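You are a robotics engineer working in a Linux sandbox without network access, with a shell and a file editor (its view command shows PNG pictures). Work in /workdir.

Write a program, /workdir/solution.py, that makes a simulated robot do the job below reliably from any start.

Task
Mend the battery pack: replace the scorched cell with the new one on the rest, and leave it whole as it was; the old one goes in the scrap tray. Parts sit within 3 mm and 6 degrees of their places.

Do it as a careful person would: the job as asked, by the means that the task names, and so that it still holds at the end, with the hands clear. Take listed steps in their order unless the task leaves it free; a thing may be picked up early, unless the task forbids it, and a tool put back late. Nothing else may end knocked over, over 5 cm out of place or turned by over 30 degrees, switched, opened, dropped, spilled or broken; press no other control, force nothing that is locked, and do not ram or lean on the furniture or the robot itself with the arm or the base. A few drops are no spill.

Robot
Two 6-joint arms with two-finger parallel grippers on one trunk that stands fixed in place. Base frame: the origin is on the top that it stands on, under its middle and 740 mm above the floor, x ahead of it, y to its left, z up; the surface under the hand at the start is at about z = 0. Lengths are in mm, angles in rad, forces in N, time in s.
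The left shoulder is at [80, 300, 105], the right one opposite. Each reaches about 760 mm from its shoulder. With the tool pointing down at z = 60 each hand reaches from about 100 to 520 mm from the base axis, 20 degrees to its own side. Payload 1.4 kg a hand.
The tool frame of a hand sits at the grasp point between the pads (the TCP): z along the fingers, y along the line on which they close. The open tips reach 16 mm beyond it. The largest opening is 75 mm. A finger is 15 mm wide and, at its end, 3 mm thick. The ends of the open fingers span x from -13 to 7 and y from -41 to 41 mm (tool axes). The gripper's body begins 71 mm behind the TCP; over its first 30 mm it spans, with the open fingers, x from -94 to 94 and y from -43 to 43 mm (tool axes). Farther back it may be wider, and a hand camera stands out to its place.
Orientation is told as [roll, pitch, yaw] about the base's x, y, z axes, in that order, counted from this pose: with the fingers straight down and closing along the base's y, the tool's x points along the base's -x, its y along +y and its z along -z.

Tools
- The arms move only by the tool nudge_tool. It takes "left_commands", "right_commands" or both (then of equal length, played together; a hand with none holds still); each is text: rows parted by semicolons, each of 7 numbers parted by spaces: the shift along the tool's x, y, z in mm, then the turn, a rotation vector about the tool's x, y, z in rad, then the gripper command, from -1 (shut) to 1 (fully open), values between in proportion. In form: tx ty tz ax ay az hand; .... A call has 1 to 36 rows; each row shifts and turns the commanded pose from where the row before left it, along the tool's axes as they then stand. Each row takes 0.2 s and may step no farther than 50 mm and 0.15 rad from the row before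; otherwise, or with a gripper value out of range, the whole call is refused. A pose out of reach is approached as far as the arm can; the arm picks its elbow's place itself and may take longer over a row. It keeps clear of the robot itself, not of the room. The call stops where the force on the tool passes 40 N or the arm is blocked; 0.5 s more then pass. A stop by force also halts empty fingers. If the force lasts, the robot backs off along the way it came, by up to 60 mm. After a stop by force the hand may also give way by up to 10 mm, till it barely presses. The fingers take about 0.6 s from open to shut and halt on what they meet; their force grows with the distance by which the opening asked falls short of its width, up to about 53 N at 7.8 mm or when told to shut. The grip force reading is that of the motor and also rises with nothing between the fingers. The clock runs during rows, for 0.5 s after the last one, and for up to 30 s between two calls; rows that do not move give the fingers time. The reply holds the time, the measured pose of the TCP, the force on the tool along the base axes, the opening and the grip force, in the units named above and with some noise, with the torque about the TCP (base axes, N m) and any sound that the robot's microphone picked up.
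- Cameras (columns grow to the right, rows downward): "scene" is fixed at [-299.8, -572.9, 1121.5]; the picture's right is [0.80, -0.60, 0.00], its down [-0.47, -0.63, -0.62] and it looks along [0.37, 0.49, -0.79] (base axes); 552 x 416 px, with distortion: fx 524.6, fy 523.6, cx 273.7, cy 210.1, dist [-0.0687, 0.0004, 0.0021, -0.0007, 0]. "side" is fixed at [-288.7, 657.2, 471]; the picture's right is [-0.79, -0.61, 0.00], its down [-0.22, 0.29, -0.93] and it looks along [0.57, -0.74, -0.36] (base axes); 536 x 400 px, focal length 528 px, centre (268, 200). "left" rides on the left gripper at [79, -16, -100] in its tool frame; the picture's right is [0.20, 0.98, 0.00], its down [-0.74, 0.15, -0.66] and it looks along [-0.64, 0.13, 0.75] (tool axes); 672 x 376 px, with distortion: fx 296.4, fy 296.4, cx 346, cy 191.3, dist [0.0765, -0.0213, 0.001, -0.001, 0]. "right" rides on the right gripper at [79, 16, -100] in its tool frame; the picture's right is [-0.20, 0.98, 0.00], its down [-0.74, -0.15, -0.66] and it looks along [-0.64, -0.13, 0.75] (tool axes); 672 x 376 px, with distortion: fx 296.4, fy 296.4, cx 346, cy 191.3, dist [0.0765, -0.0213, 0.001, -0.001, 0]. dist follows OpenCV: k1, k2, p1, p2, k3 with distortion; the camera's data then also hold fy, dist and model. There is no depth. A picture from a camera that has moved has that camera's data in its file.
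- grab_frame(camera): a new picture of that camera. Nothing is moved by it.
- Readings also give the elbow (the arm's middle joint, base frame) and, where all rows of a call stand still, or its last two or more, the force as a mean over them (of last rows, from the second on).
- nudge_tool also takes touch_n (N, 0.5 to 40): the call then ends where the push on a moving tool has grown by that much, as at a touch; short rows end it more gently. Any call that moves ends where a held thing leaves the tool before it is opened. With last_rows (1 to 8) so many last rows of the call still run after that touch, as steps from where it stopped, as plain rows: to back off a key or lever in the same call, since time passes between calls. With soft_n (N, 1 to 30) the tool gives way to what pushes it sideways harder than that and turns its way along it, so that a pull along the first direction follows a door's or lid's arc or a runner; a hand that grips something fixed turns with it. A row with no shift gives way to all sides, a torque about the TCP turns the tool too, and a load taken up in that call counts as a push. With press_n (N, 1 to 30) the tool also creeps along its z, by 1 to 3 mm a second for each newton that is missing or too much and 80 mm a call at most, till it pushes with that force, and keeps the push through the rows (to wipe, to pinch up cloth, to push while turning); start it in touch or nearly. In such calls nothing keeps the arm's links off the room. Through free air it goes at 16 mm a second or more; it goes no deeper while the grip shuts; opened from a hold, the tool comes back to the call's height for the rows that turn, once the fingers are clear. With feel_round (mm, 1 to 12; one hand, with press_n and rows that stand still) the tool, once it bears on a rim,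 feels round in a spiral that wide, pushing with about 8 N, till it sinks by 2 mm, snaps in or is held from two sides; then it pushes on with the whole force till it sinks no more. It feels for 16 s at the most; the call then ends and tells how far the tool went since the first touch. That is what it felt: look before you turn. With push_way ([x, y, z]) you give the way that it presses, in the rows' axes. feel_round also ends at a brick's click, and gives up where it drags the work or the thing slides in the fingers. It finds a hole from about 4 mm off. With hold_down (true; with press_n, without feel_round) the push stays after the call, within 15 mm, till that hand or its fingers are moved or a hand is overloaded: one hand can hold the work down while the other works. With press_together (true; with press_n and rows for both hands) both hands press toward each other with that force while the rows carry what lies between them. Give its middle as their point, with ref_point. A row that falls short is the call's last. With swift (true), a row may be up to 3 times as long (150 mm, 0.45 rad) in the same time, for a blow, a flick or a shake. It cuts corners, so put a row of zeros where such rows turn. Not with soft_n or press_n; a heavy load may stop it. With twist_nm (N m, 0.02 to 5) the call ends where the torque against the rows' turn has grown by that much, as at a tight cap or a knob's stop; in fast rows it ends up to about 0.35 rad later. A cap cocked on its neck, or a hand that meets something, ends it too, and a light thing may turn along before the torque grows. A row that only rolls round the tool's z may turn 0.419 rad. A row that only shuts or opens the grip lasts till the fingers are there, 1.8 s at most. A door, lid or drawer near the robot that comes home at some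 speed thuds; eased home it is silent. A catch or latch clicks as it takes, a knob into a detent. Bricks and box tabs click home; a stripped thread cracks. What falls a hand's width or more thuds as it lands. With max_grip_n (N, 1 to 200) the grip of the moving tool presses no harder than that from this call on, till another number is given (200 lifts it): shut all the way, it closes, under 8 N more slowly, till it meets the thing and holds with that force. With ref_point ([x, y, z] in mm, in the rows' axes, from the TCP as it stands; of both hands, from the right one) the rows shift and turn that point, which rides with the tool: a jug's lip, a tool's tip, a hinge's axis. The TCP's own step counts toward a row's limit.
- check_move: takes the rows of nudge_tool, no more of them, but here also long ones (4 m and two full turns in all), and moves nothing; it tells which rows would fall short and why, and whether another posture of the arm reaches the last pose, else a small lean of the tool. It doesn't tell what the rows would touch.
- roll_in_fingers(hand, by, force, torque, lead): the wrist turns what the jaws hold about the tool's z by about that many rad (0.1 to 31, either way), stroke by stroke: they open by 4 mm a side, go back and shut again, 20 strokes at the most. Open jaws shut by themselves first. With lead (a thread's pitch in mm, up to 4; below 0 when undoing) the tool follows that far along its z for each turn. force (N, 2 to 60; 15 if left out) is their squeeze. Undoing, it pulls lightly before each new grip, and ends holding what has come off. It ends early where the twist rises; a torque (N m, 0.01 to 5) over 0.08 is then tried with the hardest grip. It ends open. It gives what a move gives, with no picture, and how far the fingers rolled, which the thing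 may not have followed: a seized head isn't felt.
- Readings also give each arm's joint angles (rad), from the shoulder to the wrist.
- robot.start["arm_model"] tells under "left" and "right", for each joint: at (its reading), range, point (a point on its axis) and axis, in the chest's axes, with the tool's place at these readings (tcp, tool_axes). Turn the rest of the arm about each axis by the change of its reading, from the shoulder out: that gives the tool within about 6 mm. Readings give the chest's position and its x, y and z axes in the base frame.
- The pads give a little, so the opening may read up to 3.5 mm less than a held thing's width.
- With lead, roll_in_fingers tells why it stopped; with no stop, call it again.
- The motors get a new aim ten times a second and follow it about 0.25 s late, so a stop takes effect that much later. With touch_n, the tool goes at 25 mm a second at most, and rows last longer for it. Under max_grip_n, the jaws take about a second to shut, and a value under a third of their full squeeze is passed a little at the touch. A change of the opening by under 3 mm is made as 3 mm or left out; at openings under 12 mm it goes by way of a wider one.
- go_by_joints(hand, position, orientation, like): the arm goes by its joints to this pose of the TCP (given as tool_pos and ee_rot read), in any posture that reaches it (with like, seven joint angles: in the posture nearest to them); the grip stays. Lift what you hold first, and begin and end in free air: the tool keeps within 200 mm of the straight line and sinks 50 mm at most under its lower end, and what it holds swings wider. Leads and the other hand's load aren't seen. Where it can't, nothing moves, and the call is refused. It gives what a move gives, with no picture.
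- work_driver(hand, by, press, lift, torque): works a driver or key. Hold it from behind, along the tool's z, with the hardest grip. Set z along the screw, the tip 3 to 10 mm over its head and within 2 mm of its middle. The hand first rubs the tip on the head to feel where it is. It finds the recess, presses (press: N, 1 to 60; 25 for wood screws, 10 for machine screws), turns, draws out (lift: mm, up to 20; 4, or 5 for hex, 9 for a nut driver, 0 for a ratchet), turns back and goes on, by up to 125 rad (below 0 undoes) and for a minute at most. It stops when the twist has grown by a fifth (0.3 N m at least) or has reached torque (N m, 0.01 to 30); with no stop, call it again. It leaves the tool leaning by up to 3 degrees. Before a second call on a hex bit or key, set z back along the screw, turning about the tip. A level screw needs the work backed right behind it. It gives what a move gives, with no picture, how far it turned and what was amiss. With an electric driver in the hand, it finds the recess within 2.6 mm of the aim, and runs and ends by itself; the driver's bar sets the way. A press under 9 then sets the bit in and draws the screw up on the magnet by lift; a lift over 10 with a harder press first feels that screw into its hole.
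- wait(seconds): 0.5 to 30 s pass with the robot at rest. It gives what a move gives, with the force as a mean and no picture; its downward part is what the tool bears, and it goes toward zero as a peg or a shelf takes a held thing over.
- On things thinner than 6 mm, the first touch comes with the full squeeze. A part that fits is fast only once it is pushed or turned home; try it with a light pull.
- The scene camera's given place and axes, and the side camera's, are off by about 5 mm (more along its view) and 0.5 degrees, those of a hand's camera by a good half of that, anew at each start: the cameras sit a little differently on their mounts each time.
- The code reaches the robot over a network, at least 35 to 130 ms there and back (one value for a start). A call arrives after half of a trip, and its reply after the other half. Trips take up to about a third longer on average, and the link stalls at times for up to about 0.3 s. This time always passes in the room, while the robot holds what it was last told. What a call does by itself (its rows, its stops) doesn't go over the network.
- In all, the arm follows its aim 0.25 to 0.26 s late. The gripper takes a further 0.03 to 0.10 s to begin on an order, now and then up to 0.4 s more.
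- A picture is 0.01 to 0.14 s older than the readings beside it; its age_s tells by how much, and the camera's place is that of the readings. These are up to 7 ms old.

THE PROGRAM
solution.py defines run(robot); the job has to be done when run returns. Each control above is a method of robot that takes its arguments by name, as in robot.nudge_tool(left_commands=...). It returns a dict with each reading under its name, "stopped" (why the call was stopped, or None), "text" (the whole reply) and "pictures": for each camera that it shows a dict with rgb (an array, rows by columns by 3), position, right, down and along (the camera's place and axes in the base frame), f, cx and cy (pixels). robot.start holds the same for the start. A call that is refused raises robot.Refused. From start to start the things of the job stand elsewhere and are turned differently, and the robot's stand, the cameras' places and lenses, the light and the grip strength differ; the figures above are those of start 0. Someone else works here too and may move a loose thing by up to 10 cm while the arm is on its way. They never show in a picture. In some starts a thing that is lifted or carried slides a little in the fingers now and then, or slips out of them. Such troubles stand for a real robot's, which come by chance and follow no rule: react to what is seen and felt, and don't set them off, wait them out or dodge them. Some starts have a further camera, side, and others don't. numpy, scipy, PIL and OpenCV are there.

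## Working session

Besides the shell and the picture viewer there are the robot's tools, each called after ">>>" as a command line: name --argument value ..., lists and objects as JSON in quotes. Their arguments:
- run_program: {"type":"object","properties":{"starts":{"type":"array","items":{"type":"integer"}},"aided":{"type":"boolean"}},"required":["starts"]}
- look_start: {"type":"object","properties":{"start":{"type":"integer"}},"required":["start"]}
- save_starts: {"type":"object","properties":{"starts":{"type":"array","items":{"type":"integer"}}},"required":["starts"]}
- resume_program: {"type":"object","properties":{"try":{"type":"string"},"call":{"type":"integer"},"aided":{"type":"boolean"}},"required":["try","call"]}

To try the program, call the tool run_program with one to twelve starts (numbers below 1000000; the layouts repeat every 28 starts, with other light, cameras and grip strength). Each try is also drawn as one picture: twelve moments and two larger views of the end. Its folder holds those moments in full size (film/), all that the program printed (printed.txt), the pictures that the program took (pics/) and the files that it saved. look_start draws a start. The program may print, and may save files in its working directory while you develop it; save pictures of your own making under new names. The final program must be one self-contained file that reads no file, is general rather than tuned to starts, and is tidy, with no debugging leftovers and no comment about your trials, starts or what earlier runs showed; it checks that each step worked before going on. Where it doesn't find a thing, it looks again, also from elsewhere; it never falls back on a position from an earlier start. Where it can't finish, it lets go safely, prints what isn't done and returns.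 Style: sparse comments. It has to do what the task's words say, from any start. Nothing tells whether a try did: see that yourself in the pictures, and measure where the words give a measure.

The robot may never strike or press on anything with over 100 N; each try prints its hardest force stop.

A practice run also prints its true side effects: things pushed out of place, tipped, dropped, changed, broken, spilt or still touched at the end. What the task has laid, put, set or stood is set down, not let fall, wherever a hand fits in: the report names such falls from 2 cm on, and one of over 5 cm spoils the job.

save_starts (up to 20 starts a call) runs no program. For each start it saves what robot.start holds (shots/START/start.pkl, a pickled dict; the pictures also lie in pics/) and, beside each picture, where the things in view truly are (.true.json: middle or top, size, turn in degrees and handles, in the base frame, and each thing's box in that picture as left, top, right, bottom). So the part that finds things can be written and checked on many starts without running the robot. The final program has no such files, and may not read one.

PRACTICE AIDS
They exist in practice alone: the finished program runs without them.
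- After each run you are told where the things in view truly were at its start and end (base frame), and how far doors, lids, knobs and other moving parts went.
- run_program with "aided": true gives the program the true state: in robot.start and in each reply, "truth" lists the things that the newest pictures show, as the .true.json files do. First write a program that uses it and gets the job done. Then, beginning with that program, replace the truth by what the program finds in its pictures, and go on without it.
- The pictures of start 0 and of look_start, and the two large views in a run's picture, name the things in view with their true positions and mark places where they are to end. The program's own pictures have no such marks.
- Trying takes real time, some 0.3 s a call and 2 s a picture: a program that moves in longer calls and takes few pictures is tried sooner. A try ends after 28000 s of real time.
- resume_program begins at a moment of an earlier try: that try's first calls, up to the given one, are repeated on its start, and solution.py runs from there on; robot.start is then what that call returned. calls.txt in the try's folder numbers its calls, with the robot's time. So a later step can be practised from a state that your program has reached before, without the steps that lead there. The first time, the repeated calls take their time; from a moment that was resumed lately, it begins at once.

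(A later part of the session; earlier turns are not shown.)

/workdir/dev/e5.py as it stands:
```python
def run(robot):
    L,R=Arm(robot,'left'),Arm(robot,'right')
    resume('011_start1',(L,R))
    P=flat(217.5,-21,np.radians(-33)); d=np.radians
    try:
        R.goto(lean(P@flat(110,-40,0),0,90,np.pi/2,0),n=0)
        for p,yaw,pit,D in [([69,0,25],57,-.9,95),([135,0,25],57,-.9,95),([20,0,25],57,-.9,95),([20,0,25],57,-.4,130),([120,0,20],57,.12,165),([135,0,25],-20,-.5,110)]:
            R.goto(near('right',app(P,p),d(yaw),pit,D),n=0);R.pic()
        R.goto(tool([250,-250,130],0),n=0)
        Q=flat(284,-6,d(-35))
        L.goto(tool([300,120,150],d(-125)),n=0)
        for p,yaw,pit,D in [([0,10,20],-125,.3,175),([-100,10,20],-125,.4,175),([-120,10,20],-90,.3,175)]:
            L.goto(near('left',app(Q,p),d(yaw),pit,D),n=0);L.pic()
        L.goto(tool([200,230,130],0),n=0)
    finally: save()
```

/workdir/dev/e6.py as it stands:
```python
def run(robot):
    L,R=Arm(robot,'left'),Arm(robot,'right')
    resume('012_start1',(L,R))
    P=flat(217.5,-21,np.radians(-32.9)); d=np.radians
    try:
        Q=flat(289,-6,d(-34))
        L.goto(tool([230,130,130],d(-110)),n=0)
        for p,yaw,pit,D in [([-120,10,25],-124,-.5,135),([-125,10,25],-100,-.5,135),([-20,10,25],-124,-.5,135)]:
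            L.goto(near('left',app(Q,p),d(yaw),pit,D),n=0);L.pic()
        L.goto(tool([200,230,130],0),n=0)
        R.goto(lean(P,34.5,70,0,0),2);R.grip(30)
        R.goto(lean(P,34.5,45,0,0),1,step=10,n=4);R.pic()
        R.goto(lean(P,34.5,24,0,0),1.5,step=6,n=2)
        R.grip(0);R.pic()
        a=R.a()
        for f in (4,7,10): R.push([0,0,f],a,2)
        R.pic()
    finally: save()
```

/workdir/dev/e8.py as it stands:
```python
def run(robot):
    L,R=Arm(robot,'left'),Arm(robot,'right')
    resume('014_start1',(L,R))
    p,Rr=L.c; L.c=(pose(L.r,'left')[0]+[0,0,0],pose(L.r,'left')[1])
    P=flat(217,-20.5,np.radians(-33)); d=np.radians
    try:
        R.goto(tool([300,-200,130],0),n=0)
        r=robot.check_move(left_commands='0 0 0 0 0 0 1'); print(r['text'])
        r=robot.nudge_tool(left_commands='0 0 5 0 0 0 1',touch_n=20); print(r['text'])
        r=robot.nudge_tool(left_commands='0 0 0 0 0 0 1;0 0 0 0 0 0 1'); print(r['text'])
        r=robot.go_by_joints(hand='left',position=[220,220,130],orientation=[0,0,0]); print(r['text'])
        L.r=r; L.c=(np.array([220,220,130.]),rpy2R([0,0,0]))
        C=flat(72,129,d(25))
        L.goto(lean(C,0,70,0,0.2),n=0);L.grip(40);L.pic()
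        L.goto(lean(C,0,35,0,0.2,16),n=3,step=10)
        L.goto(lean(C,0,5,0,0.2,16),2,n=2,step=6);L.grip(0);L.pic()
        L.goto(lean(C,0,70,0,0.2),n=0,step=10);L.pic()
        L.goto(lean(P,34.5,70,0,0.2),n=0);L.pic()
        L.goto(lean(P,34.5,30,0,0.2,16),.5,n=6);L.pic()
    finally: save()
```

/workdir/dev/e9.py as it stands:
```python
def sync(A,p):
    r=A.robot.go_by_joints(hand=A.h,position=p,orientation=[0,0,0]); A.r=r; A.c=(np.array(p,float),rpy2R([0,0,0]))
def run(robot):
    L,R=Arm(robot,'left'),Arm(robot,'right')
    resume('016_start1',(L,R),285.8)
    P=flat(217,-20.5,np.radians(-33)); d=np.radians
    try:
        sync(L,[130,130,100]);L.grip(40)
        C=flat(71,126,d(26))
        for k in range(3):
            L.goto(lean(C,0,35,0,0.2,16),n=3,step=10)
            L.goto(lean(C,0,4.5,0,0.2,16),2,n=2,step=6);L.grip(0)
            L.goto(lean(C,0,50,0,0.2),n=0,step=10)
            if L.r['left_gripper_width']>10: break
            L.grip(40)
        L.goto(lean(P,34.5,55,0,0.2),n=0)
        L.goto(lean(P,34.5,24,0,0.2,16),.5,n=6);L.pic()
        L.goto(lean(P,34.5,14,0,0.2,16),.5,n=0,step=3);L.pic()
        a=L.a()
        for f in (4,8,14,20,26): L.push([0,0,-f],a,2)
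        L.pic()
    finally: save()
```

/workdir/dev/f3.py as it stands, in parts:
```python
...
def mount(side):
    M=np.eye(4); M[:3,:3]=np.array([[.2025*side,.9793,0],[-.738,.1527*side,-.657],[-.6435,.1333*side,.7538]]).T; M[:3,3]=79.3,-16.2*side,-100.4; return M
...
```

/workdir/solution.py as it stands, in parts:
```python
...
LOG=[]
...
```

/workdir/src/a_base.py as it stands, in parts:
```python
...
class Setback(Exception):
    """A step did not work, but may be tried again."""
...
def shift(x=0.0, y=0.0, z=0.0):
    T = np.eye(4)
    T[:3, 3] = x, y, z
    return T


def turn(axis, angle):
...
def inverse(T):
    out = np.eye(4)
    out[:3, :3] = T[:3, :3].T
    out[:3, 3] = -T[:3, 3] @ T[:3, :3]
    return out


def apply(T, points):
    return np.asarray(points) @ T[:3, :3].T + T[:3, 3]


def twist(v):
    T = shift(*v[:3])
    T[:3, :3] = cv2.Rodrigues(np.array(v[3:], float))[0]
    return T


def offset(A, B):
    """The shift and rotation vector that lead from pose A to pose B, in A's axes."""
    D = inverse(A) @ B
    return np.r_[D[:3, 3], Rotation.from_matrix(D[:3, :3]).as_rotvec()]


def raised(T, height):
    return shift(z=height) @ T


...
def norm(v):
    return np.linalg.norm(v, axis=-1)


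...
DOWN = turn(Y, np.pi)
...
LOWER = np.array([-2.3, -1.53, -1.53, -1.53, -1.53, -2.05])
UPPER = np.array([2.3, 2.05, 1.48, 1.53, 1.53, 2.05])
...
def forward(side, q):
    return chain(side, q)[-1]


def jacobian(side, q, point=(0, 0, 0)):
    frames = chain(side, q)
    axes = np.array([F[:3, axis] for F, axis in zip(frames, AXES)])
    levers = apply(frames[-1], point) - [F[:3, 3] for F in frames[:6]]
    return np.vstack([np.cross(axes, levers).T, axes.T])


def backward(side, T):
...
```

View /workdir/v/a.png

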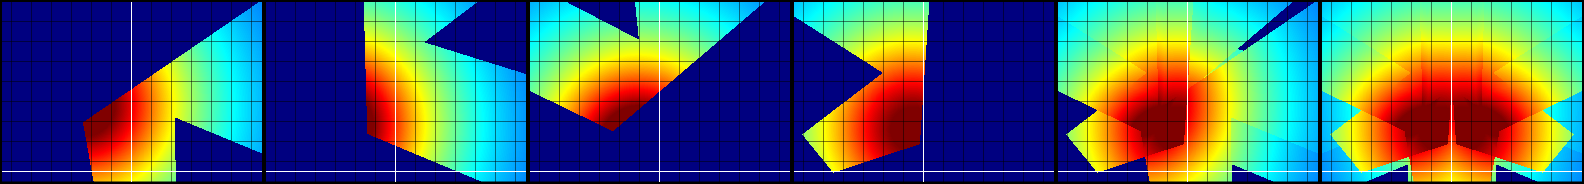

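```bash
cd /workdir; python3 - <<'E'
import pickle,glob,re,collections
C=collections.Counter();ex={}
for f in sorted(glob.glob('runs/*/log.pkl')):
    for e in pickle.load(open(f,'rb')):
        if isinstance(e,dict) and e.get('r'):
            r=e['r']
            for l in r['text'].split('\n')+['STOPPED '+str(r['stopped'])]:
                if l.startswith(('left_','right_','chest','t:')): continue
                k=re.sub(r'[-\d.]+','#',l); C[k]+=1; ex[k]=l
            C[str(sorted(k for k in r if not k.startswith(('left_','right_'))))]+=1
for k,n in C.most_common(): print(n,ex.get(k,k)[:330])
E
grep -n "lean(\|push(" dev/e5.py dev/e6.py dev/e8.py dev/e9.py | cut -c1-260 | head -30
```

```text
823 STOPPED None
537 right joints allow a turn about the tool's z of: [3.84, -0.524]
440 ['chest axes', 'chest position', 'pictures', "right joints allow a turn about the tool's z of", 'stopped', 't', 'text', 'truth']
277 left joints allow a turn about the tool's z of: [1.396, -2.967]
214 ['chest axes', 'chest position', "left joints allow a turn about the tool's z of", 'pictures', 'stopped', 't', 'text', 'truth']
71 ['chest axes', 'chest position', 'pictures', "right joints allow a turn about the tool's z of", 'stopped', 't', 'text']
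51 ['chest axes', 'chest position', "left joints allow a turn about the tool's z of", 'pictures', 'stopped', 't', 'text']
8 ['chest axes', 'chest position', 'left hand out of reach, approached as far as the arm can', "left joints allow a turn about the tool's z of", 'pictures', 'stopped', 't', 'text', 'truth']
8 taken
8 ['arm_model', 'chest axes', 'chest position', 'pictures', 'stopped', 't', 'taken', 'text', 'truth']
8 ['arm_model', 'chest axes', 'chest position', 'pictures', "right joints allow a turn about the tool's z of", 'stopped', 't', 'text', 'truth']
6 ['chest axes', 'chest position', 'heard', 'pictures', "right joints allow a turn about the tool's z of", 'stopped', 't', 'text', 'truth']
6 right hand out of reach, approached as far as the arm can: row 12 (row 12: joint 6 at its end (1 is at the shoulder); short by 5.0 mm and 0.035 rad)
6 ['chest axes', 'chest position', 'pictures', 'right hand out of reach, approached as far as the arm can', "right joints allow a turn about the tool's z of", 'stopped', 't', 'text', 'truth']
5 left hand out of reach, approached as far as the arm can: row 2 (row 2: the arm would meet the robot's body; short by 12.0 mm and 0.052 rad)
5 heard: pop
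4 left hand out of reach, approached as far as the arm can: row 2 (row 2: the arm would meet the other arm; short by 5.0 mm and 0.017 rad)
2 the right forearm leant on something, up to 6 N
2 ['chest axes', 'chest position', 'pictures', "right joints allow a turn about the tool's z of", 'stopped', 't', 'text', 'the right forearm leant on something, up to 6 N', 'truth']
2 ['arm_model', 'chest axes', 'chest position', "left joints allow a turn about the tool's z of", 'pictures', 'stopped', 't', 'text', 'truth']
2 ['arm_model', 'chest axes', 'chest position', 'pictures', "right joints allow a turn about the tool's z of", 'stopped', 't', 'text']
2 the right tool went since the first touch: [-1.4, 3.2, -4.5]
2 ['chest axes', 'chest position', 'pictures', "right joints allow a turn about the tool's z of", 'stopped', 't', 'text', 'the right tool went since the first touch', 'truth']
2 heard: snap
1 ['arm_model', 'chest axes', 'chest position', 'pictures', 'stopped', 't', 'text']
1 ['chest axes', 'chest position', 'heard', "left joints allow a turn about the tool's z of", 'pictures', 'stopped', 't', 'text', 'truth']
1 ['chest axes', 'chest position', 'left hand out of reach, approached as far as the arm can', "left joints allow a turn about the tool's z of", 'pictures', 'stopped', 't', 'text']
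dev/e5.py:6:        R.goto(lean(P@flat(110,-40,0),0,90,np.pi/2,0),n=0)
dev/e6.py:11:        R.goto(lean(P,34.5,70,0,0),2);R.grip(30)
dev/e6.py:12:        R.goto(lean(P,34.5,45,0,0),1,step=10,n=4);R.pic()
dev/e6.py:13:        R.goto(lean(P,34.5,24,0,0),1.5,step=6,n=2)
dev/e6.py:16:        for f in (4,7,10): R.push([0,0,f],a,2)
dev/e8.py:14:        L.goto(lean(C,0,70,0,0.2),n=0);L.grip(40);L.pic()
dev/e8.py:15:        L.goto(lean(C,0,35,0,0.2,16),n=3,step=10)
dev/e8.py:16:        L.goto(lean(C,0,5,0,0.2,16),2,n=2,step=6);L.grip(0);L.pic()
dev/e8.py:17:        L.goto(lean(C,0,70,0,0.2),n=0,step=10);L.pic()
dev/e8.py:18:        L.goto(lean(P,34.5,70,0,0.2),n=0);L.pic()
dev/e8.py:19:        L.goto(lean(P,34.5,30,0,0.2,16),.5,n=6);L.pic()
dev/e9.py:11:            L.goto(lean(C,0,35,0,0.2,16),n=3,step=10)
dev/e9.py:12:            L.goto(lean(C,0,4.5,0,0.2,16),2,n=2,step=6);L.grip(0)
dev/e9.py:13:            L.goto(lean(C,0,50,0,0.2),n=0,step=10)
dev/e9.py:16:        L.goto(lean(P,34.5,55,0,0.2),n=0)
dev/e9.py:17:        L.goto(lean(P,34.5,24,0,0.2,16),.5,n=6);L.pic()
dev/e9.py:18:        L.goto(lean(P,34.5,14,0,0.2,16),.5,n=0,step=3);L.pic()
dev/e9.py:20:        for f in (4,8,14,20,26): L.push([0,0,-f],a,2)
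```

```bash
cd /workdir; cat > src/b_arm.py <<'E'
# ---------------------------------------------------------------- moving a soft arm

STIFFNESS = np.array([80, 80, 80, 10, 10, 10]) * 1e3
FRICTION = np.array([7, 22, 19, 18, 20, 13]) * 1e-3
BACKLASH = np.array([2.7, 0.5, 0.0, 1.0, 2.0, 2.0]) * 1e-3
# An arm's calibration: joint offsets, posture-bound joint errors, backlash, base pose, camera mount.
OFFSETS, DRIFT, SLACK, BASE, MOUNT = (slice(i, i + 6) for i in range(0, 30, 6))
CALIBRATION_SPREAD = np.r_[[0.02] * 3, [0.06] * 3, np.array([1.2, 1.5, 1.5, 4, 3, 2]) * 1e-3, [8e-4] * 6,
                           [5] * 3, [0.012] * 3, [2] * 3, [0.006] * 3]
JOINT_SETS = [list(s) for n in range(1, 7) for s in itertools.combinations(range(6), n)]


def read_pose(reply, name):
    roll, pitch, yaw = reply[name + '_ee_rot']
    return shift(*reply[name + '_tool_pos']) @ turn(Z, yaw) @ turn(Y, pitch) @ turn(X, roll) @ DOWN


class Arm:
    def __init__(self, robot, name, side):
        self.robot, self.name, self.side = robot, name, side
        self.calibration = np.zeros(30)
        self.lead = np.array([FRICTION, -FRICTION])
        self.gap = np.zeros(6)
        self.q = self.aim = self.read_joints(robot.start)
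        self.width = self.opening = robot.start[name + '_gripper_width']
        self.sounds = ''
        picture = robot.start['pictures'][name]
        u, _, v = np.linalg.svd(np.array([picture[k] for k in ('right', 'down', 'along')]).T)
        camera = shift(*picture['position'])
        camera[:3, :3] = u @ v
        self.mount = inverse(forward(side, self.q)) @ camera

    def read_joints(self, reply):
        r, s = reply[self.name + '_joint angles'], self.side
        q = np.array([-s * r[0], r[1], r[3] - np.pi / 2, r[4], s * (r[5] - np.pi / 2), -s * r[6]])
        T = forward(s, q)
        weights = np.repeat([1 / 0.15, 1 / 0.001], 3)
        error = (offset(T, read_pose(reply, self.name)).reshape(2, 3) @ T[:3, :3].T).ravel() * weights
        J = jacobian(s, q) * weights[:, None]
        return q + np.linalg.solve(J.T @ J + np.eye(6) / 0.0006 ** 2, J.T @ error)

    def refresh(self, reply):
        q = self.read_joints(reply)
        self.gap = np.clip(self.gap + (q - self.q) / BACKLASH.max(), -1, 1)
        self.q, self.width = q, reply[self.name + '_gripper_width']
        self.sounds += str(reply.get('heard') or '')

    def bias(self, gap=None, change=0):
        c = self.calibration + change
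        return c[OFFSETS] + c[DRIFT] - (BACKLASH + c[SLACK]) * (self.gap if gap is None else gap)

    def pose(self, q=None, gap=None, change=0):
        """Where the tool truly is at the joint readings q."""
        base = twist((self.calibration + change)[BASE])
        return base @ forward(self.side, (self.q if q is None else q) + self.bias(gap, change))

    def joints(self, T):
        """The joint readings that put the tool at T, or None."""
        q = backward(self.side, inverse(twist(self.calibration[BASE])) @ T)
        return None if q is None else q - self.bias()

    def send(self, aims, still=1):
        rows, grip = [], np.clip(self.opening / 37.5 - 1, -1, 1)
        for aim in aims:
            aim = np.clip(aim, LOWER, UPPER)
            step = offset(forward(self.side, self.aim), forward(self.side, aim))
            count = int(max(norm(step[:3]) / 42, norm(step[3:]) / 0.13)) + 1
            poses = [forward(self.side, q) for q in np.linspace(self.aim, aim, count + 1)]
            rows += [offset(a, b) for a, b in zip(poses, poses[1:])]
            self.aim = aim
        rows += [np.zeros(6)] * still
        for i in range(0, len(rows), 36):
            text = '; '.join(' '.join('%.5f' % v for v in (*row, grip)) for row in rows[i:i + 36])
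            reply = self.robot.nudge_tool(**{self.name + '_commands': text})
            self.refresh(reply)
            if reply['stopped'] or 'out of reach' in reply['text']:
                self.aim = self.q
                raise Setback('the %s arm was held up' % self.name)

    def reset_aim(self):
        """Makes the robot's commanded pose known again; needs free air."""
        T = forward(self.side, np.clip(self.q, LOWER, UPPER))
        angles = Rotation.from_matrix((T @ DOWN)[:3, :3]).as_euler('xyz')
        try:
            self.refresh(self.robot.go_by_joints(hand=self.name, position=T[:3, 3].tolist(),
                                                 orientation=angles.tolist()))
            self.aim = backward(self.side, T)
        except self.robot.Refused:
            self.aim = self.q

    def grip(self, opening):
        self.opening = opening
        self.send([], still=3)

    def leading(self, way):
        """How far the aim has to lead each joint to move it up, down or, at way 0, not at all."""
        return np.where(way > 0, self.lead[0], np.where(way < 0, self.lead[1], self.lead.mean(0)))

    def learn_lead(self, way, extra=0):
        for j in np.flatnonzero(way):
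            row = int(way[j] < 0)
            seen = np.clip((self.aim - self.q + extra)[j] * way[j], 0, 2.5 * FRICTION[j]) * way[j]
            self.lead[row, j] += 0.35 * (seen - self.lead[row, j])

    def follow(self, path, pace=30, free=True):
        """Runs through joint waypoints at about `pace` mm a row."""
        path = np.array([self.q] + list(path))
        poses = [forward(self.side, q) for q in path]
        steps = np.array([offset(a, b) for a, b in zip(poses, poses[1:])])
        along = np.r_[0, np.cumsum(np.maximum(norm(steps[:, :3]), 280 * norm(steps[:, 3:])) + 1e-6)]
        speed = np.ones(int(along[-1] / pace) + 2)
        speed[[0, -1]] = 0.5
        marks = np.cumsum(speed) / speed.sum() * along[-1]
        at, way, aims = self.q, np.zeros(6), []
        for q in np.array([np.interp(marks, along, joint) for joint in path.T]).T:
            moving = abs(q - at) > 0.002
            way, at = np.where(moving, np.sign(q - at), way), np.where(moving, q, at)
            aims.append(np.where(way * (q - at) > 0, q, at) + self.leading(way))
        self.send(aims)
        self.gap = np.where(way != 0, way, self.gap)
        if free:
            self.learn_lead(way * moving)

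    def line(self, goal, pace=20, free=True):
        start = self.pose()
        step = offset(start, goal)
        path = [self.joints(start @ twist(step * t)) for t in np.linspace(0, 1, int(norm(step[:3]) / 8) + 2)[1:]]
        if any(q is None for q in path):
            raise Setback('a pose is out of reach')
        self.follow(path, pace, free)

    def settle(self, goal, tolerance, points=((0, 0, 0),), tries=5):
        """Trims single joints till the given tool points are in place; the others rest on their friction."""
        def error():
            T = self.pose()
            spin = T[:3, :3] @ offset(T, goal)[3:]
            return (apply(goal, points) - apply(T, points)) * [1, 1, 0.4], spin * 25

        for _ in range(tries):
            gaps, spin = error()
            if max(norm(gaps).max(), norm(spin)) < tolerance:
                return True
            blocks = [jacobian(self.side, self.q + self.bias(), p) for p in points]
            J = np.vstack([b[:3] * [[1], [1], [0.4]] for b in blocks] + [blocks[0][3:] * 25])
            wanted = np.r_[gaps.ravel(), spin]
            options = []
            for chosen in JOINT_SETS:
                step = np.zeros(6)
                step[chosen] = np.linalg.lstsq(J[:, chosen], wanted, rcond=None)[0]
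                noise = np.sum((J[:, chosen] * 0.0007) ** 2) + np.sum((J * step * 0.12) ** 2)
                options.append((np.sum((wanted - J @ step) ** 2) + noise, step))
            step = min(options, key=lambda option: option[0])[1]
            way, before = np.sign(step), self.q
            step += abs(way) * (way - self.gap) * (BACKLASH + self.calibration[SLACK])
            self.send([self.q + step + self.leading(way) - way * 0.001])
            self.learn_lead(way, way * 0.002 * (way * (self.q - before) < 0.0007))
        gaps, spin = error()
        return max(norm(gaps).max(), norm(spin)) < tolerance

    def dip(self, depth, rows=3):
        """Goes down by the shoulder alone, which is more repeatable than a move of all joints."""
        way = np.eye(6)[1]
        step = way * depth / -jacobian(self.side, self.q)[2, 1]
        self.send([self.q + self.leading(way) + step * t for t in np.linspace(0, 1, rows + 1)])

    def pushing(self, q, force):
        """The aim at which the tool, held up at q, pushes upward with that force."""
        give = jacobian(self.side, q)[2] * force / STIFFNESS
        return q + self.leading(0) + give + 0.5 * FRICTION * np.clip(give / 0.02, -1, 1)

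    def push(self, force, q=None, rows=3):
        self.send(np.linspace(self.aim, self.pushing(self.q if q is None else q, force), rows + 1)[1:])


E
cat > dev/e15.py <<'E'
import pickle
SURVEY=[(-.65,-.15,1.95),(-.65,.25,1.0),(-.65,0,-1.0),(-.65,0.1,-1.9)]
def run(robot):
    np.set_printoptions(precision=2,suppress=True,linewidth=200)
    arms=[Arm(robot,'left',1),Arm(robot,'right',-1)]; LOG=[]
    def pic(a,tag,g=None):
        g=g or robot.grab_frame(camera=a.name); a.refresh(g)
        LOG.append(dict(pic=g['pictures'][a.name],cam=a.name,tag=tag,r={k:v for k,v in g.items() if k!='pictures'},q=[b.q for b in arms],gap=[b.gap for b in arms],w=[b.width for b in arms]))
    def top(a,a1,a5,a6): return np.array([a1*a.side,-.25,-.27,1.48,a5*a.side,a6*a.side])
    try:
        for a in arms:
            pic(a,'start',robot.start)
        for a in arms:
            a.reset_aim(); a.opening=0
            T=a.pose(); 
            up=[a.joints(raised(T,z)) for z in (0,)]
            a.follow([top(a,-.25,0,0)]); print(a.name,(top(a,-.25,0,0)-a.q)*1e3)
        for a in arms:
            for v in SURVEY:
                a.follow([top(a,*v)],40); print(a.name,(top(a,*v)-a.q)*1e3); pic(a,'survey')
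            a.follow([top(a,-.25,0,0)],40)
        a=arms[0]
        if abs(robot.start['left_tool_pos'][0]-400)<10 and abs(robot.start['right_tool_pos'][0]-400)<10 and robot.start['left_tool_pos'][2]>119:
            rng=np.random.default_rng(0)
            for i in range(6):
                G=shift(*([300,120,80]+rng.uniform(-40,40,3)*[1,1,.3]))@turn(Z,rng.uniform(-1.5,.5))@DOWN
                a.follow([a.joints(G)]); P=[(148,0,0),(-148,0,0)]; out=[]
                for k in range(12):
                    out.append(norm((apply(G,P)-apply(a.pose(),P))*[1,1,.4]).max())
                    if a.settle(G,.6,P,1): break
                out.append(norm((apply(G,P)-apply(a.pose(),P))*[1,1,.4]).max())
                q=a.q;a.dip(15); print('settle',np.array(out),'dip',(a.q-q)*1e3)
            print(a.lead*1e3)
    finally: pickle.dump(LOG,open('log.pkl','wb'))
E
cat src/a_base.py src/b_arm.py dev/e15.py > solution.py
```

```text
(no output)
```

>>> run_program --starts '[1,14,21,7,23,12,11,20]'

```text
start 1: the program crashed; ended at 15 s after 6 calls; force stops 0; side effects: none; picture: runs/024_start1/film.png
truly, at the start (base frame, mm): battery shell middle [221.0, -15.0, 8.0], turned -35.0 degrees; cell middle [72.0, 129.0, 9.0], turned 25.0 degrees; battery lid middle [217.0, -20.0, 15.0], turned -35.0 degrees; lid clip middle [132.0, 39.0, 15.0], turned -35.0 degrees; lid clip middle [303.0, -79.0, 15.0], turned -35.0 degrees; scrap tray top [286.0, -288.0, 4.0], turned -125.0 degrees; scrap tray middle [286.0, -288.0, 14.0], turned -125.0 degrees; rest middle [270.0, 260.0, 7.0], turned -90.0 degrees; leaflet middle [523.0, -34.0, 133.0], turned -89.0 degrees; orange keycap middle [231.0, 522.0, 12.0], turned -90.0 degrees; switch plate middle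 [350.0, 580.0, 16.0], turned -90.0 degrees; thumb nut middle [290.0, 580.0, 12.0], turned 0.0 degrees; keycap board middle [265.0, 580.0, 7.0], turned -90.0 degrees; red keycap middle [173.0, 522.0, 12.0], turned -90.0 degrees; purple keycap middle [231.0, 580.0, 12.0], turned -90.0 degrees; blue keycap middle [173.0, 580.0, 12.0], turned -90.0 degrees
truly, at the end (base frame, mm): battery shell middle [221.0, -15.0, 8.0], turned -35.0 degrees; cell middle [72.0, 129.0, 9.0], turned 25.0 degrees; battery lid middle [217.0, -20.0, 15.0], turned -35.0 degrees; lid clip middle [132.0, 39.0, 15.0], turned -35.0 degrees; lid clip middle [303.0, -79.0, 15.0], turned -35.0 degrees; scrap tray top [286.0, -288.0, 4.0], turned -125.0 degrees; scrap tray middle [286.0, -288.0, 14.0], turned -125.0 degrees; rest middle [270.0, 260.0, 7.0], turned -90.0 degrees; leaflet middle [523.0, -34.0, 133.0], turned -89.0 degrees
left [-2.23 13.83 29.84  0.03 -3.38  1.79]
right [ -1.03  14.49 -44.47   5.28   0.09   5.26]
left [ -2.57 -14.62  -6.43   3.37   6.22   3.98]
Traceback (most recent call last):
  File "solution.py", line 311, in run
    a.follow([top(a,*v)],40); print(a.name,(top(a,*v)-a.q)*1e3); pic(a,'survey')
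                                                                 ~~~^^^^^^^^^^^^
  File "solution.py", line 298, in pic
    g=g or robot.grab_frame(camera=a.name); a.refresh(g)
                                            ~~~~~~~~~^^^
  File "solution.py", line 160, in refresh
    q = self.read_joints(reply)
  File "solution.py", line 151, in read_joints
    r, s = reply[self.name + '_joint angles'], self.side
           ~~~~~^^^^^^^^^^^^^^^^^^^^^^^^^^^^^
KeyError: 'left_joint angles'

start 14: the program crashed; ended at 13 s after 6 calls; force stops 0; side effects: none; picture: runs/024_start14/film.png
truly, at the start (base frame, mm): battery shell middle [280.0, -103.0, 8.0], turned -13.0 degrees; cell middle [150.0, 136.0, 9.0], turned 162.0 degrees; battery lid middle [278.0, -110.0, 15.0], turned -13.0 degrees; lid clip middle [177.0, -86.0, 15.0], turned -13.0 degrees; lid clip middle [380.0, -133.0, 15.0], turned -13.0 degrees; scrap tray top [473.0, -271.0, 4.0], turned -24.0 degrees; scrap tray middle [473.0, -271.0, 14.0], turned -24.0 degrees; leaflet middle [454.0, 53.0, 133.0], turned -42.0 degrees; rest middle [78.0, 92.0, 7.0], turned -45.0 degrees
truly, at the end (base frame, mm): battery shell middle [280.0, -103.0, 8.0], turned -13.0 degrees; cell middle [150.0, 136.0, 9.0], turned 162.0 degrees; battery lid middle [278.0, -110.0, 15.0], turned -13.0 degrees; lid clip middle [177.0, -86.0, 15.0], turned -13.0 degrees; lid clip middle [380.0, -133.0, 15.0], turned -13.0 degrees; scrap tray top [473.0, -271.0, 4.0], turned -24.0 degrees; leaflet middle [454.0, 53.0, 133.0], turned -42.0 degrees; scrap tray middle [473.0, -271.0, 14.0], turned -24.0 degrees; rest middle [78.0, 92.0, 7.0], turned -45.0 degrees
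left [ 0.27 12.1   1.36  2.54 -6.92  1.97]
right [ -2.77  13.74 -39.1    7.38   7.29   0.1 ]
left [ -2.23 -12.43   2.14  -7.24   5.64   4.21]
Traceback (most recent call last):
  File "solution.py", line 311, in run
    a.follow([top(a,*v)],40); print(a.name,(top(a,*v)-a.q)*1e3); pic(a,'survey')
                                                                 ~~~^^^^^^^^^^^^
  File "solution.py", line 298, in pic
    g=g or robot.grab_frame(camera=a.name); a.refresh(g)
                                            ~~~~~~~~~^^^
  File "solution.py", line 160, in refresh
    q = self.read_joints(reply)
  File "solution.py", line 151, in read_joints
    r, s = reply[self.name + '_joint angles'], self.side
           ~~~~~^^^^^^^^^^^^^^^^^^^^^^^^^^^^^
KeyError: 'left_joint angles'

start 21: the program crashed; ended at 14 s after 6 calls; force stops 0; side effects: none; picture: runs/024_start21/film.png
truly, at the start (base frame, mm): battery shell middle [376.0, 57.0, 8.0], turned 174.0 degrees; cell middle [653.0, -138.0, 9.0], turned -141.0 degrees; battery lid middle [377.0, 64.0, 15.0], turned 174.0 degrees; lid clip middle [480.0, 52.0, 15.0], turned 174.0 degrees; lid clip middle [274.0, 75.0, 15.0], turned 174.0 degrees; scrap tray top [350.0, -98.0, 4.0], turned 155.0 degrees; leaflet middle [558.0, -295.0, 133.0], turned 179.0 degrees; scrap tray middle [350.0, -98.0, 14.0], turned 155.0 degrees
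truly, at the end (base frame, mm): battery shell middle [376.0, 57.0, 8.0], turned 174.0 degrees; cell middle [653.0, -138.0, 9.0], turned -141.0 degrees; battery lid middle [377.0, 64.0, 15.0], turned 174.0 degrees; lid clip middle [480.0, 52.0, 15.0], turned 174.0 degrees; lid clip middle [274.0, 75.0, 15.0], turned 174.0 degrees; scrap tray top [350.0, -98.0, 4.0], turned 155.0 degrees; scrap tray middle [350.0, -98.0, 14.0], turned 155.0 degrees; leaflet middle [558.0, -295.0, 133.0], turned 179.0 degrees
left [ 3.37 18.51 -6.43  7.18 -6.93 -2.93]
right [-1.85  8.1  -7.65 -3.23  1.6  -5.05]
left [ -1.73 -14.19   2.01  -4.42   2.     0.04]
Traceback (most recent call last):
  File "solution.py", line 311, in run
    a.follow([top(a,*v)],40); print(a.name,(top(a,*v)-a.q)*1e3); pic(a,'survey')
                                                                 ~~~^^^^^^^^^^^^
  File "solution.py", line 298, in pic
    g=g or robot.grab_frame(camera=a.name); a.refresh(g)
                                            ~~~~~~~~~^^^
  File "solution.py", line 160, in refresh
    q = self.read_joints(reply)
  File "solution.py", line 151, in read_joints
    r, s = reply[self.name + '_joint angles'], self.side
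           ~~~~~^^^^^^^^^^^^^^^^^^^^^^^^^^^^^
KeyError: 'left_joint angles'

start 7: the program crashed; ended at 14 s after 6 calls; force stops 0; side effects: none; picture: runs/024_start7/film.png
truly, at the start (base frame, mm): battery shell middle [374.0, 198.0, 8.0], turned -173.0 degrees; cell middle [617.0, 374.0, 9.0], turned -77.0 degrees; battery lid middle [374.0, 204.0, 15.0], turned -173.0 degrees; lid clip middle [477.0, 216.0, 15.0], turned -173.0 degrees; lid clip middle [270.0, 192.0, 15.0], turned -173.0 degrees; scrap tray top [152.0, 39.0, 4.0], turned 167.0 degrees; rest middle [516.0, 346.0, 7.0], turned -135.0 degrees; leaflet middle [533.0, -3.0, 133.0], turned -138.0 degrees; scrap tray middle [152.0, 39.0, 14.0], turned 167.0 degrees; red keycap middle [633.0, 600.0, 12.0], turned -135.0 degrees
truly, at the end (base frame, mm): battery shell middle [374.0, 198.0, 8.0], turned -173.0 degrees; cell middle [617.0, 374.0, 9.0], turned -77.0 degrees; battery lid middle [374.0, 204.0, 15.0], turned -173.0 degrees; lid clip middle [477.0, 216.0, 15.0], turned -173.0 degrees; lid clip middle [270.0, 192.0, 15.0], turned -173.0 degrees; scrap tray top [152.0, 39.0, 4.0], turned 167.0 degrees; leaflet middle [533.0, -3.0, 133.0], turned -138.0 degrees; scrap tray middle [152.0, 39.0, 14.0], turned 167.0 degrees
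left [ -2.23  10.19  -1.23   9.95  -2.36 -15.88]
right [ 9.28 10.39  8.97  4.84 -3.58  1.98]
left [ -1.98 -11.4   -1.42  -6.96   6.95   2.4 ]
Traceback (most recent call last):
  File "solution.py", line 311, in run
    a.follow([top(a,*v)],40); print(a.name,(top(a,*v)-a.q)*1e3); pic(a,'survey')
                                                                 ~~~^^^^^^^^^^^^
  File "solution.py", line 298, in pic
    g=g or robot.grab_frame(camera=a.name); a.refresh(g)
                                            ~~~~~~~~~^^^
  File "solution.py", line 160, in refresh
    q = self.read_joints(reply)
  File "solution.py", line 151, in read_joints
    r, s = reply[self.name + '_joint angles'], self.side
           ~~~~~^^^^^^^^^^^^^^^^^^^^^^^^^^^^^
KeyError: 'left_joint angles'

start 23: the program crashed; ended at 15 s after 6 calls; force stops 0; side effects: none; picture: runs/024_start23/film.png
truly, at the start (base frame, mm): battery shell middle [301.0, -60.0, 8.0], turned -157.0 degrees; cell middle [409.0, 142.0, 15.0], turned 110.0 degrees; battery lid middle [298.0, -54.0, 15.0], turned -157.0 degrees; lid clip middle [394.0, -14.0, 15.0], turned -157.0 degrees; lid clip middle [202.0, -94.0, 15.0], turned -157.0 degrees; scrap tray top [250.0, -239.0, 4.0], turned 1.0 degrees; switch plate middle [400.0, 430.0, 16.0], turned -90.0 degrees; orange keycap middle [281.0, 372.0, 12.0], turned -90.0 degrees; thumb nut middle [340.0, 430.0, 12.0], turned 0.0 degrees; keycap board middle [315.0, 430.0, 7.0], turned -90.0 degrees; scrap tray middle [250.0, -239.0, 14.0], turned 1.0 degrees; purple keycap middle [281.0, 430.0, 12.0], turned -90.0 degrees; rest middle [397.0, 107.0, 7.0], turned -69.0 degrees; leaflet middle [592.0, -186.0, 133.0], turned -91.0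 degrees; red keycap middle [223.0, 372.0, 12.0], turned -90.0 degrees; blue keycap middle [223.0, 430.0, 12.0], turned -90.0 degrees
truly, at the end (base frame, mm): battery shell middle [301.0, -60.0, 8.0], turned -157.0 degrees; cell middle [409.0, 142.0, 15.0], turned 110.0 degrees; battery lid middle [298.0, -54.0, 15.0], turned -157.0 degrees; lid clip middle [394.0, -14.0, 15.0], turned -157.0 degrees; lid clip middle [202.0, -94.0, 15.0], turned -157.0 degrees; scrap tray top [250.0, -239.0, 4.0], turned 1.0 degrees; scrap tray middle [250.0, -239.0, 14.0], turned 1.0 degrees; rest middle [397.0, 107.0, 7.0], turned -69.0 degrees; leaflet middle [592.0, -186.0, 133.0], turned -91.0 degrees; orange keycap middle [281.0, 372.0, 12.0], turned -90.0 degrees; red keycap middle [223.0, 372.0, 12.0], turned -90.0 degrees; thumb nut middle [340.0, 430.0, 12.0], turned 0.0 degrees; purple keycap middle [281.0, 430.0, 12.0], turned -90.0 degrees; keycap board middle [315.0, 430.0, 7.0], turned -90.0 degrees; switch plate middle [400.0, 430.0, 16.0], turned -90.0 degrees; blue keycap middle [223.0, 430.0, 12.0], turned -90.0 degrees
left [-13.48   9.68  31.82  -0.06  -0.45  -9.11]
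right [ -0.42   6.45 -29.45   0.22   3.61   2.12]
left [  7.59 -12.16  -4.56  14.16  -1.54   9.24]
Traceback (most recent call last):
  File "solution.py", line 311, in run
    a.follow([top(a,*v)],40); print(a.name,(top(a,*v)-a.q)*1e3); pic(a,'survey')
                                                                 ~~~^^^^^^^^^^^^
  File "solution.py", line 298, in pic
    g=g or robot.grab_frame(camera=a.name); a.refresh(g)
                                            ~~~~~~~~~^^^
  File "solution.py", line 160, in refresh
    q = self.read_joints(reply)
  File "solution.py", line 151, in read_joints
    r, s = reply[self.name + '_joint angles'], self.side
           ~~~~~^^^^^^^^^^^^^^^^^^^^^^^^^^^^^
KeyError: 'left_joint angles'

start 12: the program crashed; ended at 15 s after 6 calls; force stops 0; side effects: none; picture: runs/024_start12/film.png
truly, at the start (base frame, mm): battery shell middle [417.0, -17.0, 8.0], turned -119.0 degrees; cell middle [518.0, 329.0, 9.0], turned -139.0 degrees; battery lid middle [411.0, -14.0, 15.0], turned -119.0 degrees; lid clip middle [462.0, 77.0, 15.0], turned -119.0 degrees; lid clip middle [361.0, -105.0, 15.0], turned -119.0 degrees; scrap tray top [388.0, -283.0, 4.0], turned -65.0 degrees; scrap tray middle [388.0, -283.0, 14.0], turned -65.0 degrees; rest middle [370.0, 260.0, 7.0], turned -90.0 degrees; switch plate middle [450.0, 580.0, 16.0], turned -90.0 degrees; keycap board middle [365.0, 580.0, 7.0], turned -90.0 degrees; leaflet middle [635.0, -27.0, 133.0], turned -92.0 degrees
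truly, at the end (base frame, mm): battery shell middle [417.0, -17.0, 8.0], turned -119.0 degrees; cell middle [518.0, 329.0, 9.0], turned -139.0 degrees; battery lid middle [411.0, -14.0, 15.0], turned -119.0 degrees; lid clip middle [462.0, 77.0, 15.0], turned -119.0 degrees; lid clip middle [361.0, -105.0, 15.0], turned -119.0 degrees; scrap tray top [388.0, -283.0, 4.0], turned -65.0 degrees; scrap tray middle [388.0, -283.0, 14.0], turned -65.0 degrees; rest middle [370.0, 260.0, 7.0], turned -90.0 degrees; leaflet middle [635.0, -27.0, 133.0], turned -92.0 degrees
left [-16.34  13.07  35.32  -2.05   3.62  -8.8 ]
right [-7.84 13.78  1.84  2.07  5.38 -5.15]
left [ -0.43 -14.75   0.08  11.7    2.2    6.24]
Traceback (most recent call last):
  File "solution.py", line 311, in run
    a.follow([top(a,*v)],40); print(a.name,(top(a,*v)-a.q)*1e3); pic(a,'survey')
                                                                 ~~~^^^^^^^^^^^^
  File "solution.py", line 298, in pic
    g=g or robot.grab_frame(camera=a.name); a.refresh(g)
                                            ~~~~~~~~~^^^
  File "solution.py", line 160, in refresh
    q = self.read_joints(reply)
  File "solution.py", line 151, in read_joints
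    r, s = reply[self.name + '_joint angles'], self.side
           ~~~~~^^^^^^^^^^^^^^^^^^^^^^^^^^^^^
KeyError: 'left_joint angles'

start 11: the program crashed; ended at 14 s after 6 calls; force stops 0; side effects: none; picture: runs/024_start11/film.png
truly, at the start (base frame, mm): battery shell middle [415.0, 174.0, 8.0], turned -66.0 degrees; cell middle [189.0, 244.0, 9.0], turned 92.0 degrees; battery lid middle [409.0, 172.0, 15.0], turned -66.0 degrees; lid clip middle [366.0, 266.0, 15.0], turned -66.0 degrees; lid clip middle [452.0, 77.0, 15.0], turned -66.0 degrees; scrap tray top [454.0, -89.0, 4.0], turned -103.0 degrees; rest middle [370.0, 460.0, 7.0], turned -90.0 degrees; leaflet middle [629.0, 238.0, 133.0], turned -90.0 degrees; scrap tray middle [454.0, -89.0, 14.0], turned -103.0 degrees; orange keycap middle [331.0, 722.0, 12.0], turned -90.0 degrees
truly, at the end (base frame, mm): battery shell middle [415.0, 174.0, 8.0], turned -66.0 degrees; cell middle [189.0, 244.0, 9.0], turned 92.0 degrees; battery lid middle [409.0, 172.0, 15.0], turned -66.0 degrees; lid clip middle [366.0, 266.0, 15.0], turned -66.0 degrees; lid clip middle [452.0, 77.0, 15.0], turned -66.0 degrees; scrap tray top [454.0, -89.0, 4.0], turned -103.0 degrees; scrap tray middle [454.0, -89.0, 14.0], turned -103.0 degrees; leaflet middle [629.0, 238.0, 133.0], turned -90.0 degrees
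left [-2.4   8.3   6.02 -0.05 -5.6   3.19]
right [-1.59 10.29 -1.38  4.74  8.87 -3.06]
left [ -0.85 -12.52 -11.38  -0.6    8.72   7.16]
Traceback (most recent call last):
  File "solution.py", line 311, in run
    a.follow([top(a,*v)],40); print(a.name,(top(a,*v)-a.q)*1e3); pic(a,'survey')
                                                                 ~~~^^^^^^^^^^^^
  File "solution.py", line 298, in pic
    g=g or robot.grab_frame(camera=a.name); a.refresh(g)
                                            ~~~~~~~~~^^^
  File "solution.py", line 160, in refresh
    q = self.read_joints(reply)
  File "solution.py", line 151, in read_joints
    r, s = reply[self.name + '_joint angles'], self.side
           ~~~~~^^^^^^^^^^^^^^^^^^^^^^^^^^^^^
KeyError: 'left_joint angles'

start 20: the program crashed; ended at 15 s after 6 calls; force stops 0; side effects: none; picture: runs/024_start20/film.png
truly, at the start (base frame, mm): battery shell middle [482.0, 85.0, 8.0], turned -91.0 degrees; cell middle [253.0, 189.0, 12.0], turned 0.0 degrees; battery lid middle [475.0, 85.0, 15.0], turned -91.0 degrees; lid clip middle [478.0, 189.0, 15.0], turned -91.0 degrees; lid clip middle [473.0, -19.0, 15.0], turned -91.0 degrees; scrap tray top [236.0, -136.0, 4.0], turned -137.0 degrees; orange keycap middle [331.0, 422.0, 12.0], turned -90.0 degrees; red keycap middle [273.0, 422.0, 12.0], turned -90.0 degrees; rest middle [290.0, 152.0, 7.0], turned -109.0 degrees; thumb nut middle [390.0, 480.0, 12.0], turned 0.0 degrees; switch plate middle [450.0, 480.0, 16.0], turned -90.0 degrees; keycap board middle [365.0, 480.0, 7.0], turned -90.0 degrees; purple keycap middle [331.0, 480.0, 12.0], turned -90.0 degrees; blue keycap middle [273.0, 480.0, 12.0], turned -90.0 degrees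; scrap tray middle [236.0, -136.0, 14.0], turned -137.0 degrees; yellow keycap middle [273.0, 538.0, 12.0], turned -90.0 degrees
truly, at the end (base frame, mm): battery shell middle [482.0, 85.0, 8.0], turned -91.0 degrees; cell middle [253.0, 189.0, 12.0], turned 0.0 degrees; battery lid middle [475.0, 85.0, 15.0], turned -91.0 degrees; lid clip middle [478.0, 189.0, 15.0], turned -91.0 degrees; lid clip middle [473.0, -19.0, 15.0], turned -91.0 degrees; scrap tray top [236.0, -136.0, 4.0], turned -137.0 degrees; rest middle [290.0, 152.0, 7.0], turned -109.0 degrees; scrap tray middle [236.0, -136.0, 14.0], turned -137.0 degrees; red keycap middle [273.0, 422.0, 12.0], turned -90.0 degrees; leaflet middle [634.0, -94.0, 133.0], turned -87.0 degrees
left [ 1.25  8.32 44.03  1.94 -5.13  1.97]
right [ 3.81  8.12 -1.06 -4.94  3.24 -0.09]
left [  4.85 -16.61  -5.3   15.96   0.37  10.88]
Traceback (most recent call last):
  File "solution.py", line 311, in run
    a.follow([top(a,*v)],40); print(a.name,(top(a,*v)-a.q)*1e3); pic(a,'survey')
                                                                 ~~~^^^^^^^^^^^^
  File "solution.py", line 298, in pic
    g=g or robot.grab_frame(camera=a.name); a.refresh(g)
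                                            ~~~~~~~~~^^^
  File "solution.py", line 160, in refresh
    q = self.read_joints(reply)
  File "solution.py", line 151, in read_joints
    r, s = reply[self.name + '_joint angles'], self.side
           ~~~~~^^^^^^^^^^^^^^^^^^^^^^^^^^^^^
KeyError: 'left_joint angles'
```

```bash
cd /workdir; python3 - <<'E'
s=open('src/b_arm.py').read()
s=s.replace("""        speed = np.ones(int(along[-1] / pace) + 2)
        speed[[0, -1]] = 0.5
""","""        count = np.arange(int(along[-1] / pace) + 3) + 1
        speed = np.minimum(1, np.minimum(count / 2.5, count[::-1] / 4))
""")
open('src/b_arm.py','w').write(s)
s=open('dev/e15.py').read()
s=s.replace("; a.refresh(g)","")
open('dev/e15.py','w').write(s)
E
rm -rf runs/024_*; cat src/a_base.py src/b_arm.py dev/e15.py > solution.py
```

```text
(no output)
```

>>> run_program --starts '[1]' --aided true

```text
start 1: the program ran to its end; ended at 118 s after 63 calls; force stops 0; side effects: none; picture: runs/025_start1/film.png
truly, at the start (base frame, mm): battery shell middle [221.0, -15.0, 8.0], turned -35.0 degrees; cell middle [72.0, 129.0, 9.0], turned 25.0 degrees; battery lid middle [217.0, -20.0, 15.0], turned -35.0 degrees; lid clip middle [132.0, 39.0, 15.0], turned -35.0 degrees; lid clip middle [303.0, -79.0, 15.0], turned -35.0 degrees; scrap tray top [286.0, -288.0, 4.0], turned -125.0 degrees; scrap tray middle [286.0, -288.0, 14.0], turned -125.0 degrees; rest middle [270.0, 260.0, 7.0], turned -90.0 degrees; leaflet middle [523.0, -34.0, 133.0], turned -89.0 degrees; orange keycap middle [231.0, 522.0, 12.0], turned -90.0 degrees; switch plate middle [350.0, 580.0, 16.0], turned -90.0 degrees; thumb nut middle [290.0, 580.0, 12.0], turned 0.0 degrees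; keycap board middle [265.0, 580.0, 7.0], turned -90.0 degrees; red keycap middle [173.0, 522.0, 12.0], turned -90.0 degrees; purple keycap middle [231.0, 580.0, 12.0], turned -90.0 degrees; blue keycap middle [173.0, 580.0, 12.0], turned -90.0 degrees
truly, at the end (base frame, mm): battery shell middle [221.0, -15.0, 8.0], turned -35.0 degrees; cell middle [72.0, 129.0, 9.0], turned 25.0 degrees; battery lid middle [217.0, -20.0, 15.0], turned -35.0 degrees; lid clip middle [132.0, 39.0, 15.0], turned -35.0 degrees; lid clip middle [303.0, -79.0, 15.0], turned -35.0 degrees; scrap tray top [286.0, -288.0, 4.0], turned -125.0 degrees; rest middle [270.0, 260.0, 7.0], turned -90.0 degrees; leaflet middle [523.0, -34.0, 133.0], turned -89.0 degrees; scrap tray middle [286.0, -288.0, 14.0], turned -125.0 degrees; orange keycap middle [231.0, 522.0, 12.0], turned -90.0 degrees; red keycap middle [173.0, 522.0, 12.0], turned -90.0 degrees
left [ 0.58  7.97 33.9   3.18 -5.64  1.49]
right [ -5.1   10.46 -45.71   5.19   7.06   5.23]
left [ -1.44 -13.65  -2.51  -1.38   5.47   2.14]
left [-3.63  4.92  3.96 -4.76  5.68 -5.13]
left [  0.82 -16.44  -6.71  -0.11   1.5   -5.09]
left [-1.93  5.03  2.44 -3.06  1.83 -5.88]
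right [  6.04 -16.76  10.47 -12.06  -1.67   3.1 ]
right [ 0.79  1.79 -7.41 14.08 -8.77  3.99]
right [ 0.84 -3.78  6.06 -3.51  3.51 -1.64]
right [ 2.49  2.78 -6.66  6.44 -0.62  2.75]
settle [2.23 1.76 1.74 0.97 0.89 0.36] dip [-0.22 50.61  2.2   0.17  1.73  0.17]
settle [2.21 2.27 1.17 1.03 1.2  0.5 ] dip [-0.89 49.03  4.85 -0.07  1.6   0.1 ]
settle [3.3  1.39 1.08 0.76 0.83 1.11 1.35 0.41] dip [-1.78 56.11  4.63 -0.27 -0.25 -0.15]
settle [2.29 0.9  0.49] dip [ 1.71 45.56  2.17 -2.3   1.91 -1.35]
settle [3.48 1.26 0.3 ] dip [-0.63 55.76  4.13  0.28  0.15  1.53]
settle [2.2  1.39 1.33 1.43 1.37 1.07 1.2  0.64 0.47] dip [-1.69 55.95  2.97  1.11  0.07 -1.71]
[[  8.24  20.92  14.28  17.92  16.58  16.35]
 [ -6.2  -25.41 -25.28 -15.48 -15.61 -14.4 ]]
```

```bash
cd /workdir; python3 - <<'E'
s=open('dev/e15.py').read()
s=s.replace("""            a.reset_aim(); a.opening=0
""","""            q0=a.q; a.reset_aim(); a.opening=0; print('reset',(a.q-q0)*1e3,'q',a.q*1e3)
""").replace("""a.follow([top(a,-.25,0,0)]); print(a.name,(top(a,-.25,0,0)-a.q)*1e3)""","""q0=a.q
            for t in (.3,.6,1):
                g=q0+(top(a,-.25,0,0)-q0)*t; a.follow([g]); print(a.name,(g-a.q)*1e3,'aim-q',(a.aim-a.q)*1e3)""").replace("print(a.name,(top(a,*v)-a.q)*1e3); ","").replace(">119",">1190")
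open('dev/e15.py','w').write(s)
E
cat src/a_base.py src/b_arm.py dev/e15.py > solution.py
```

```text
(no output)
```

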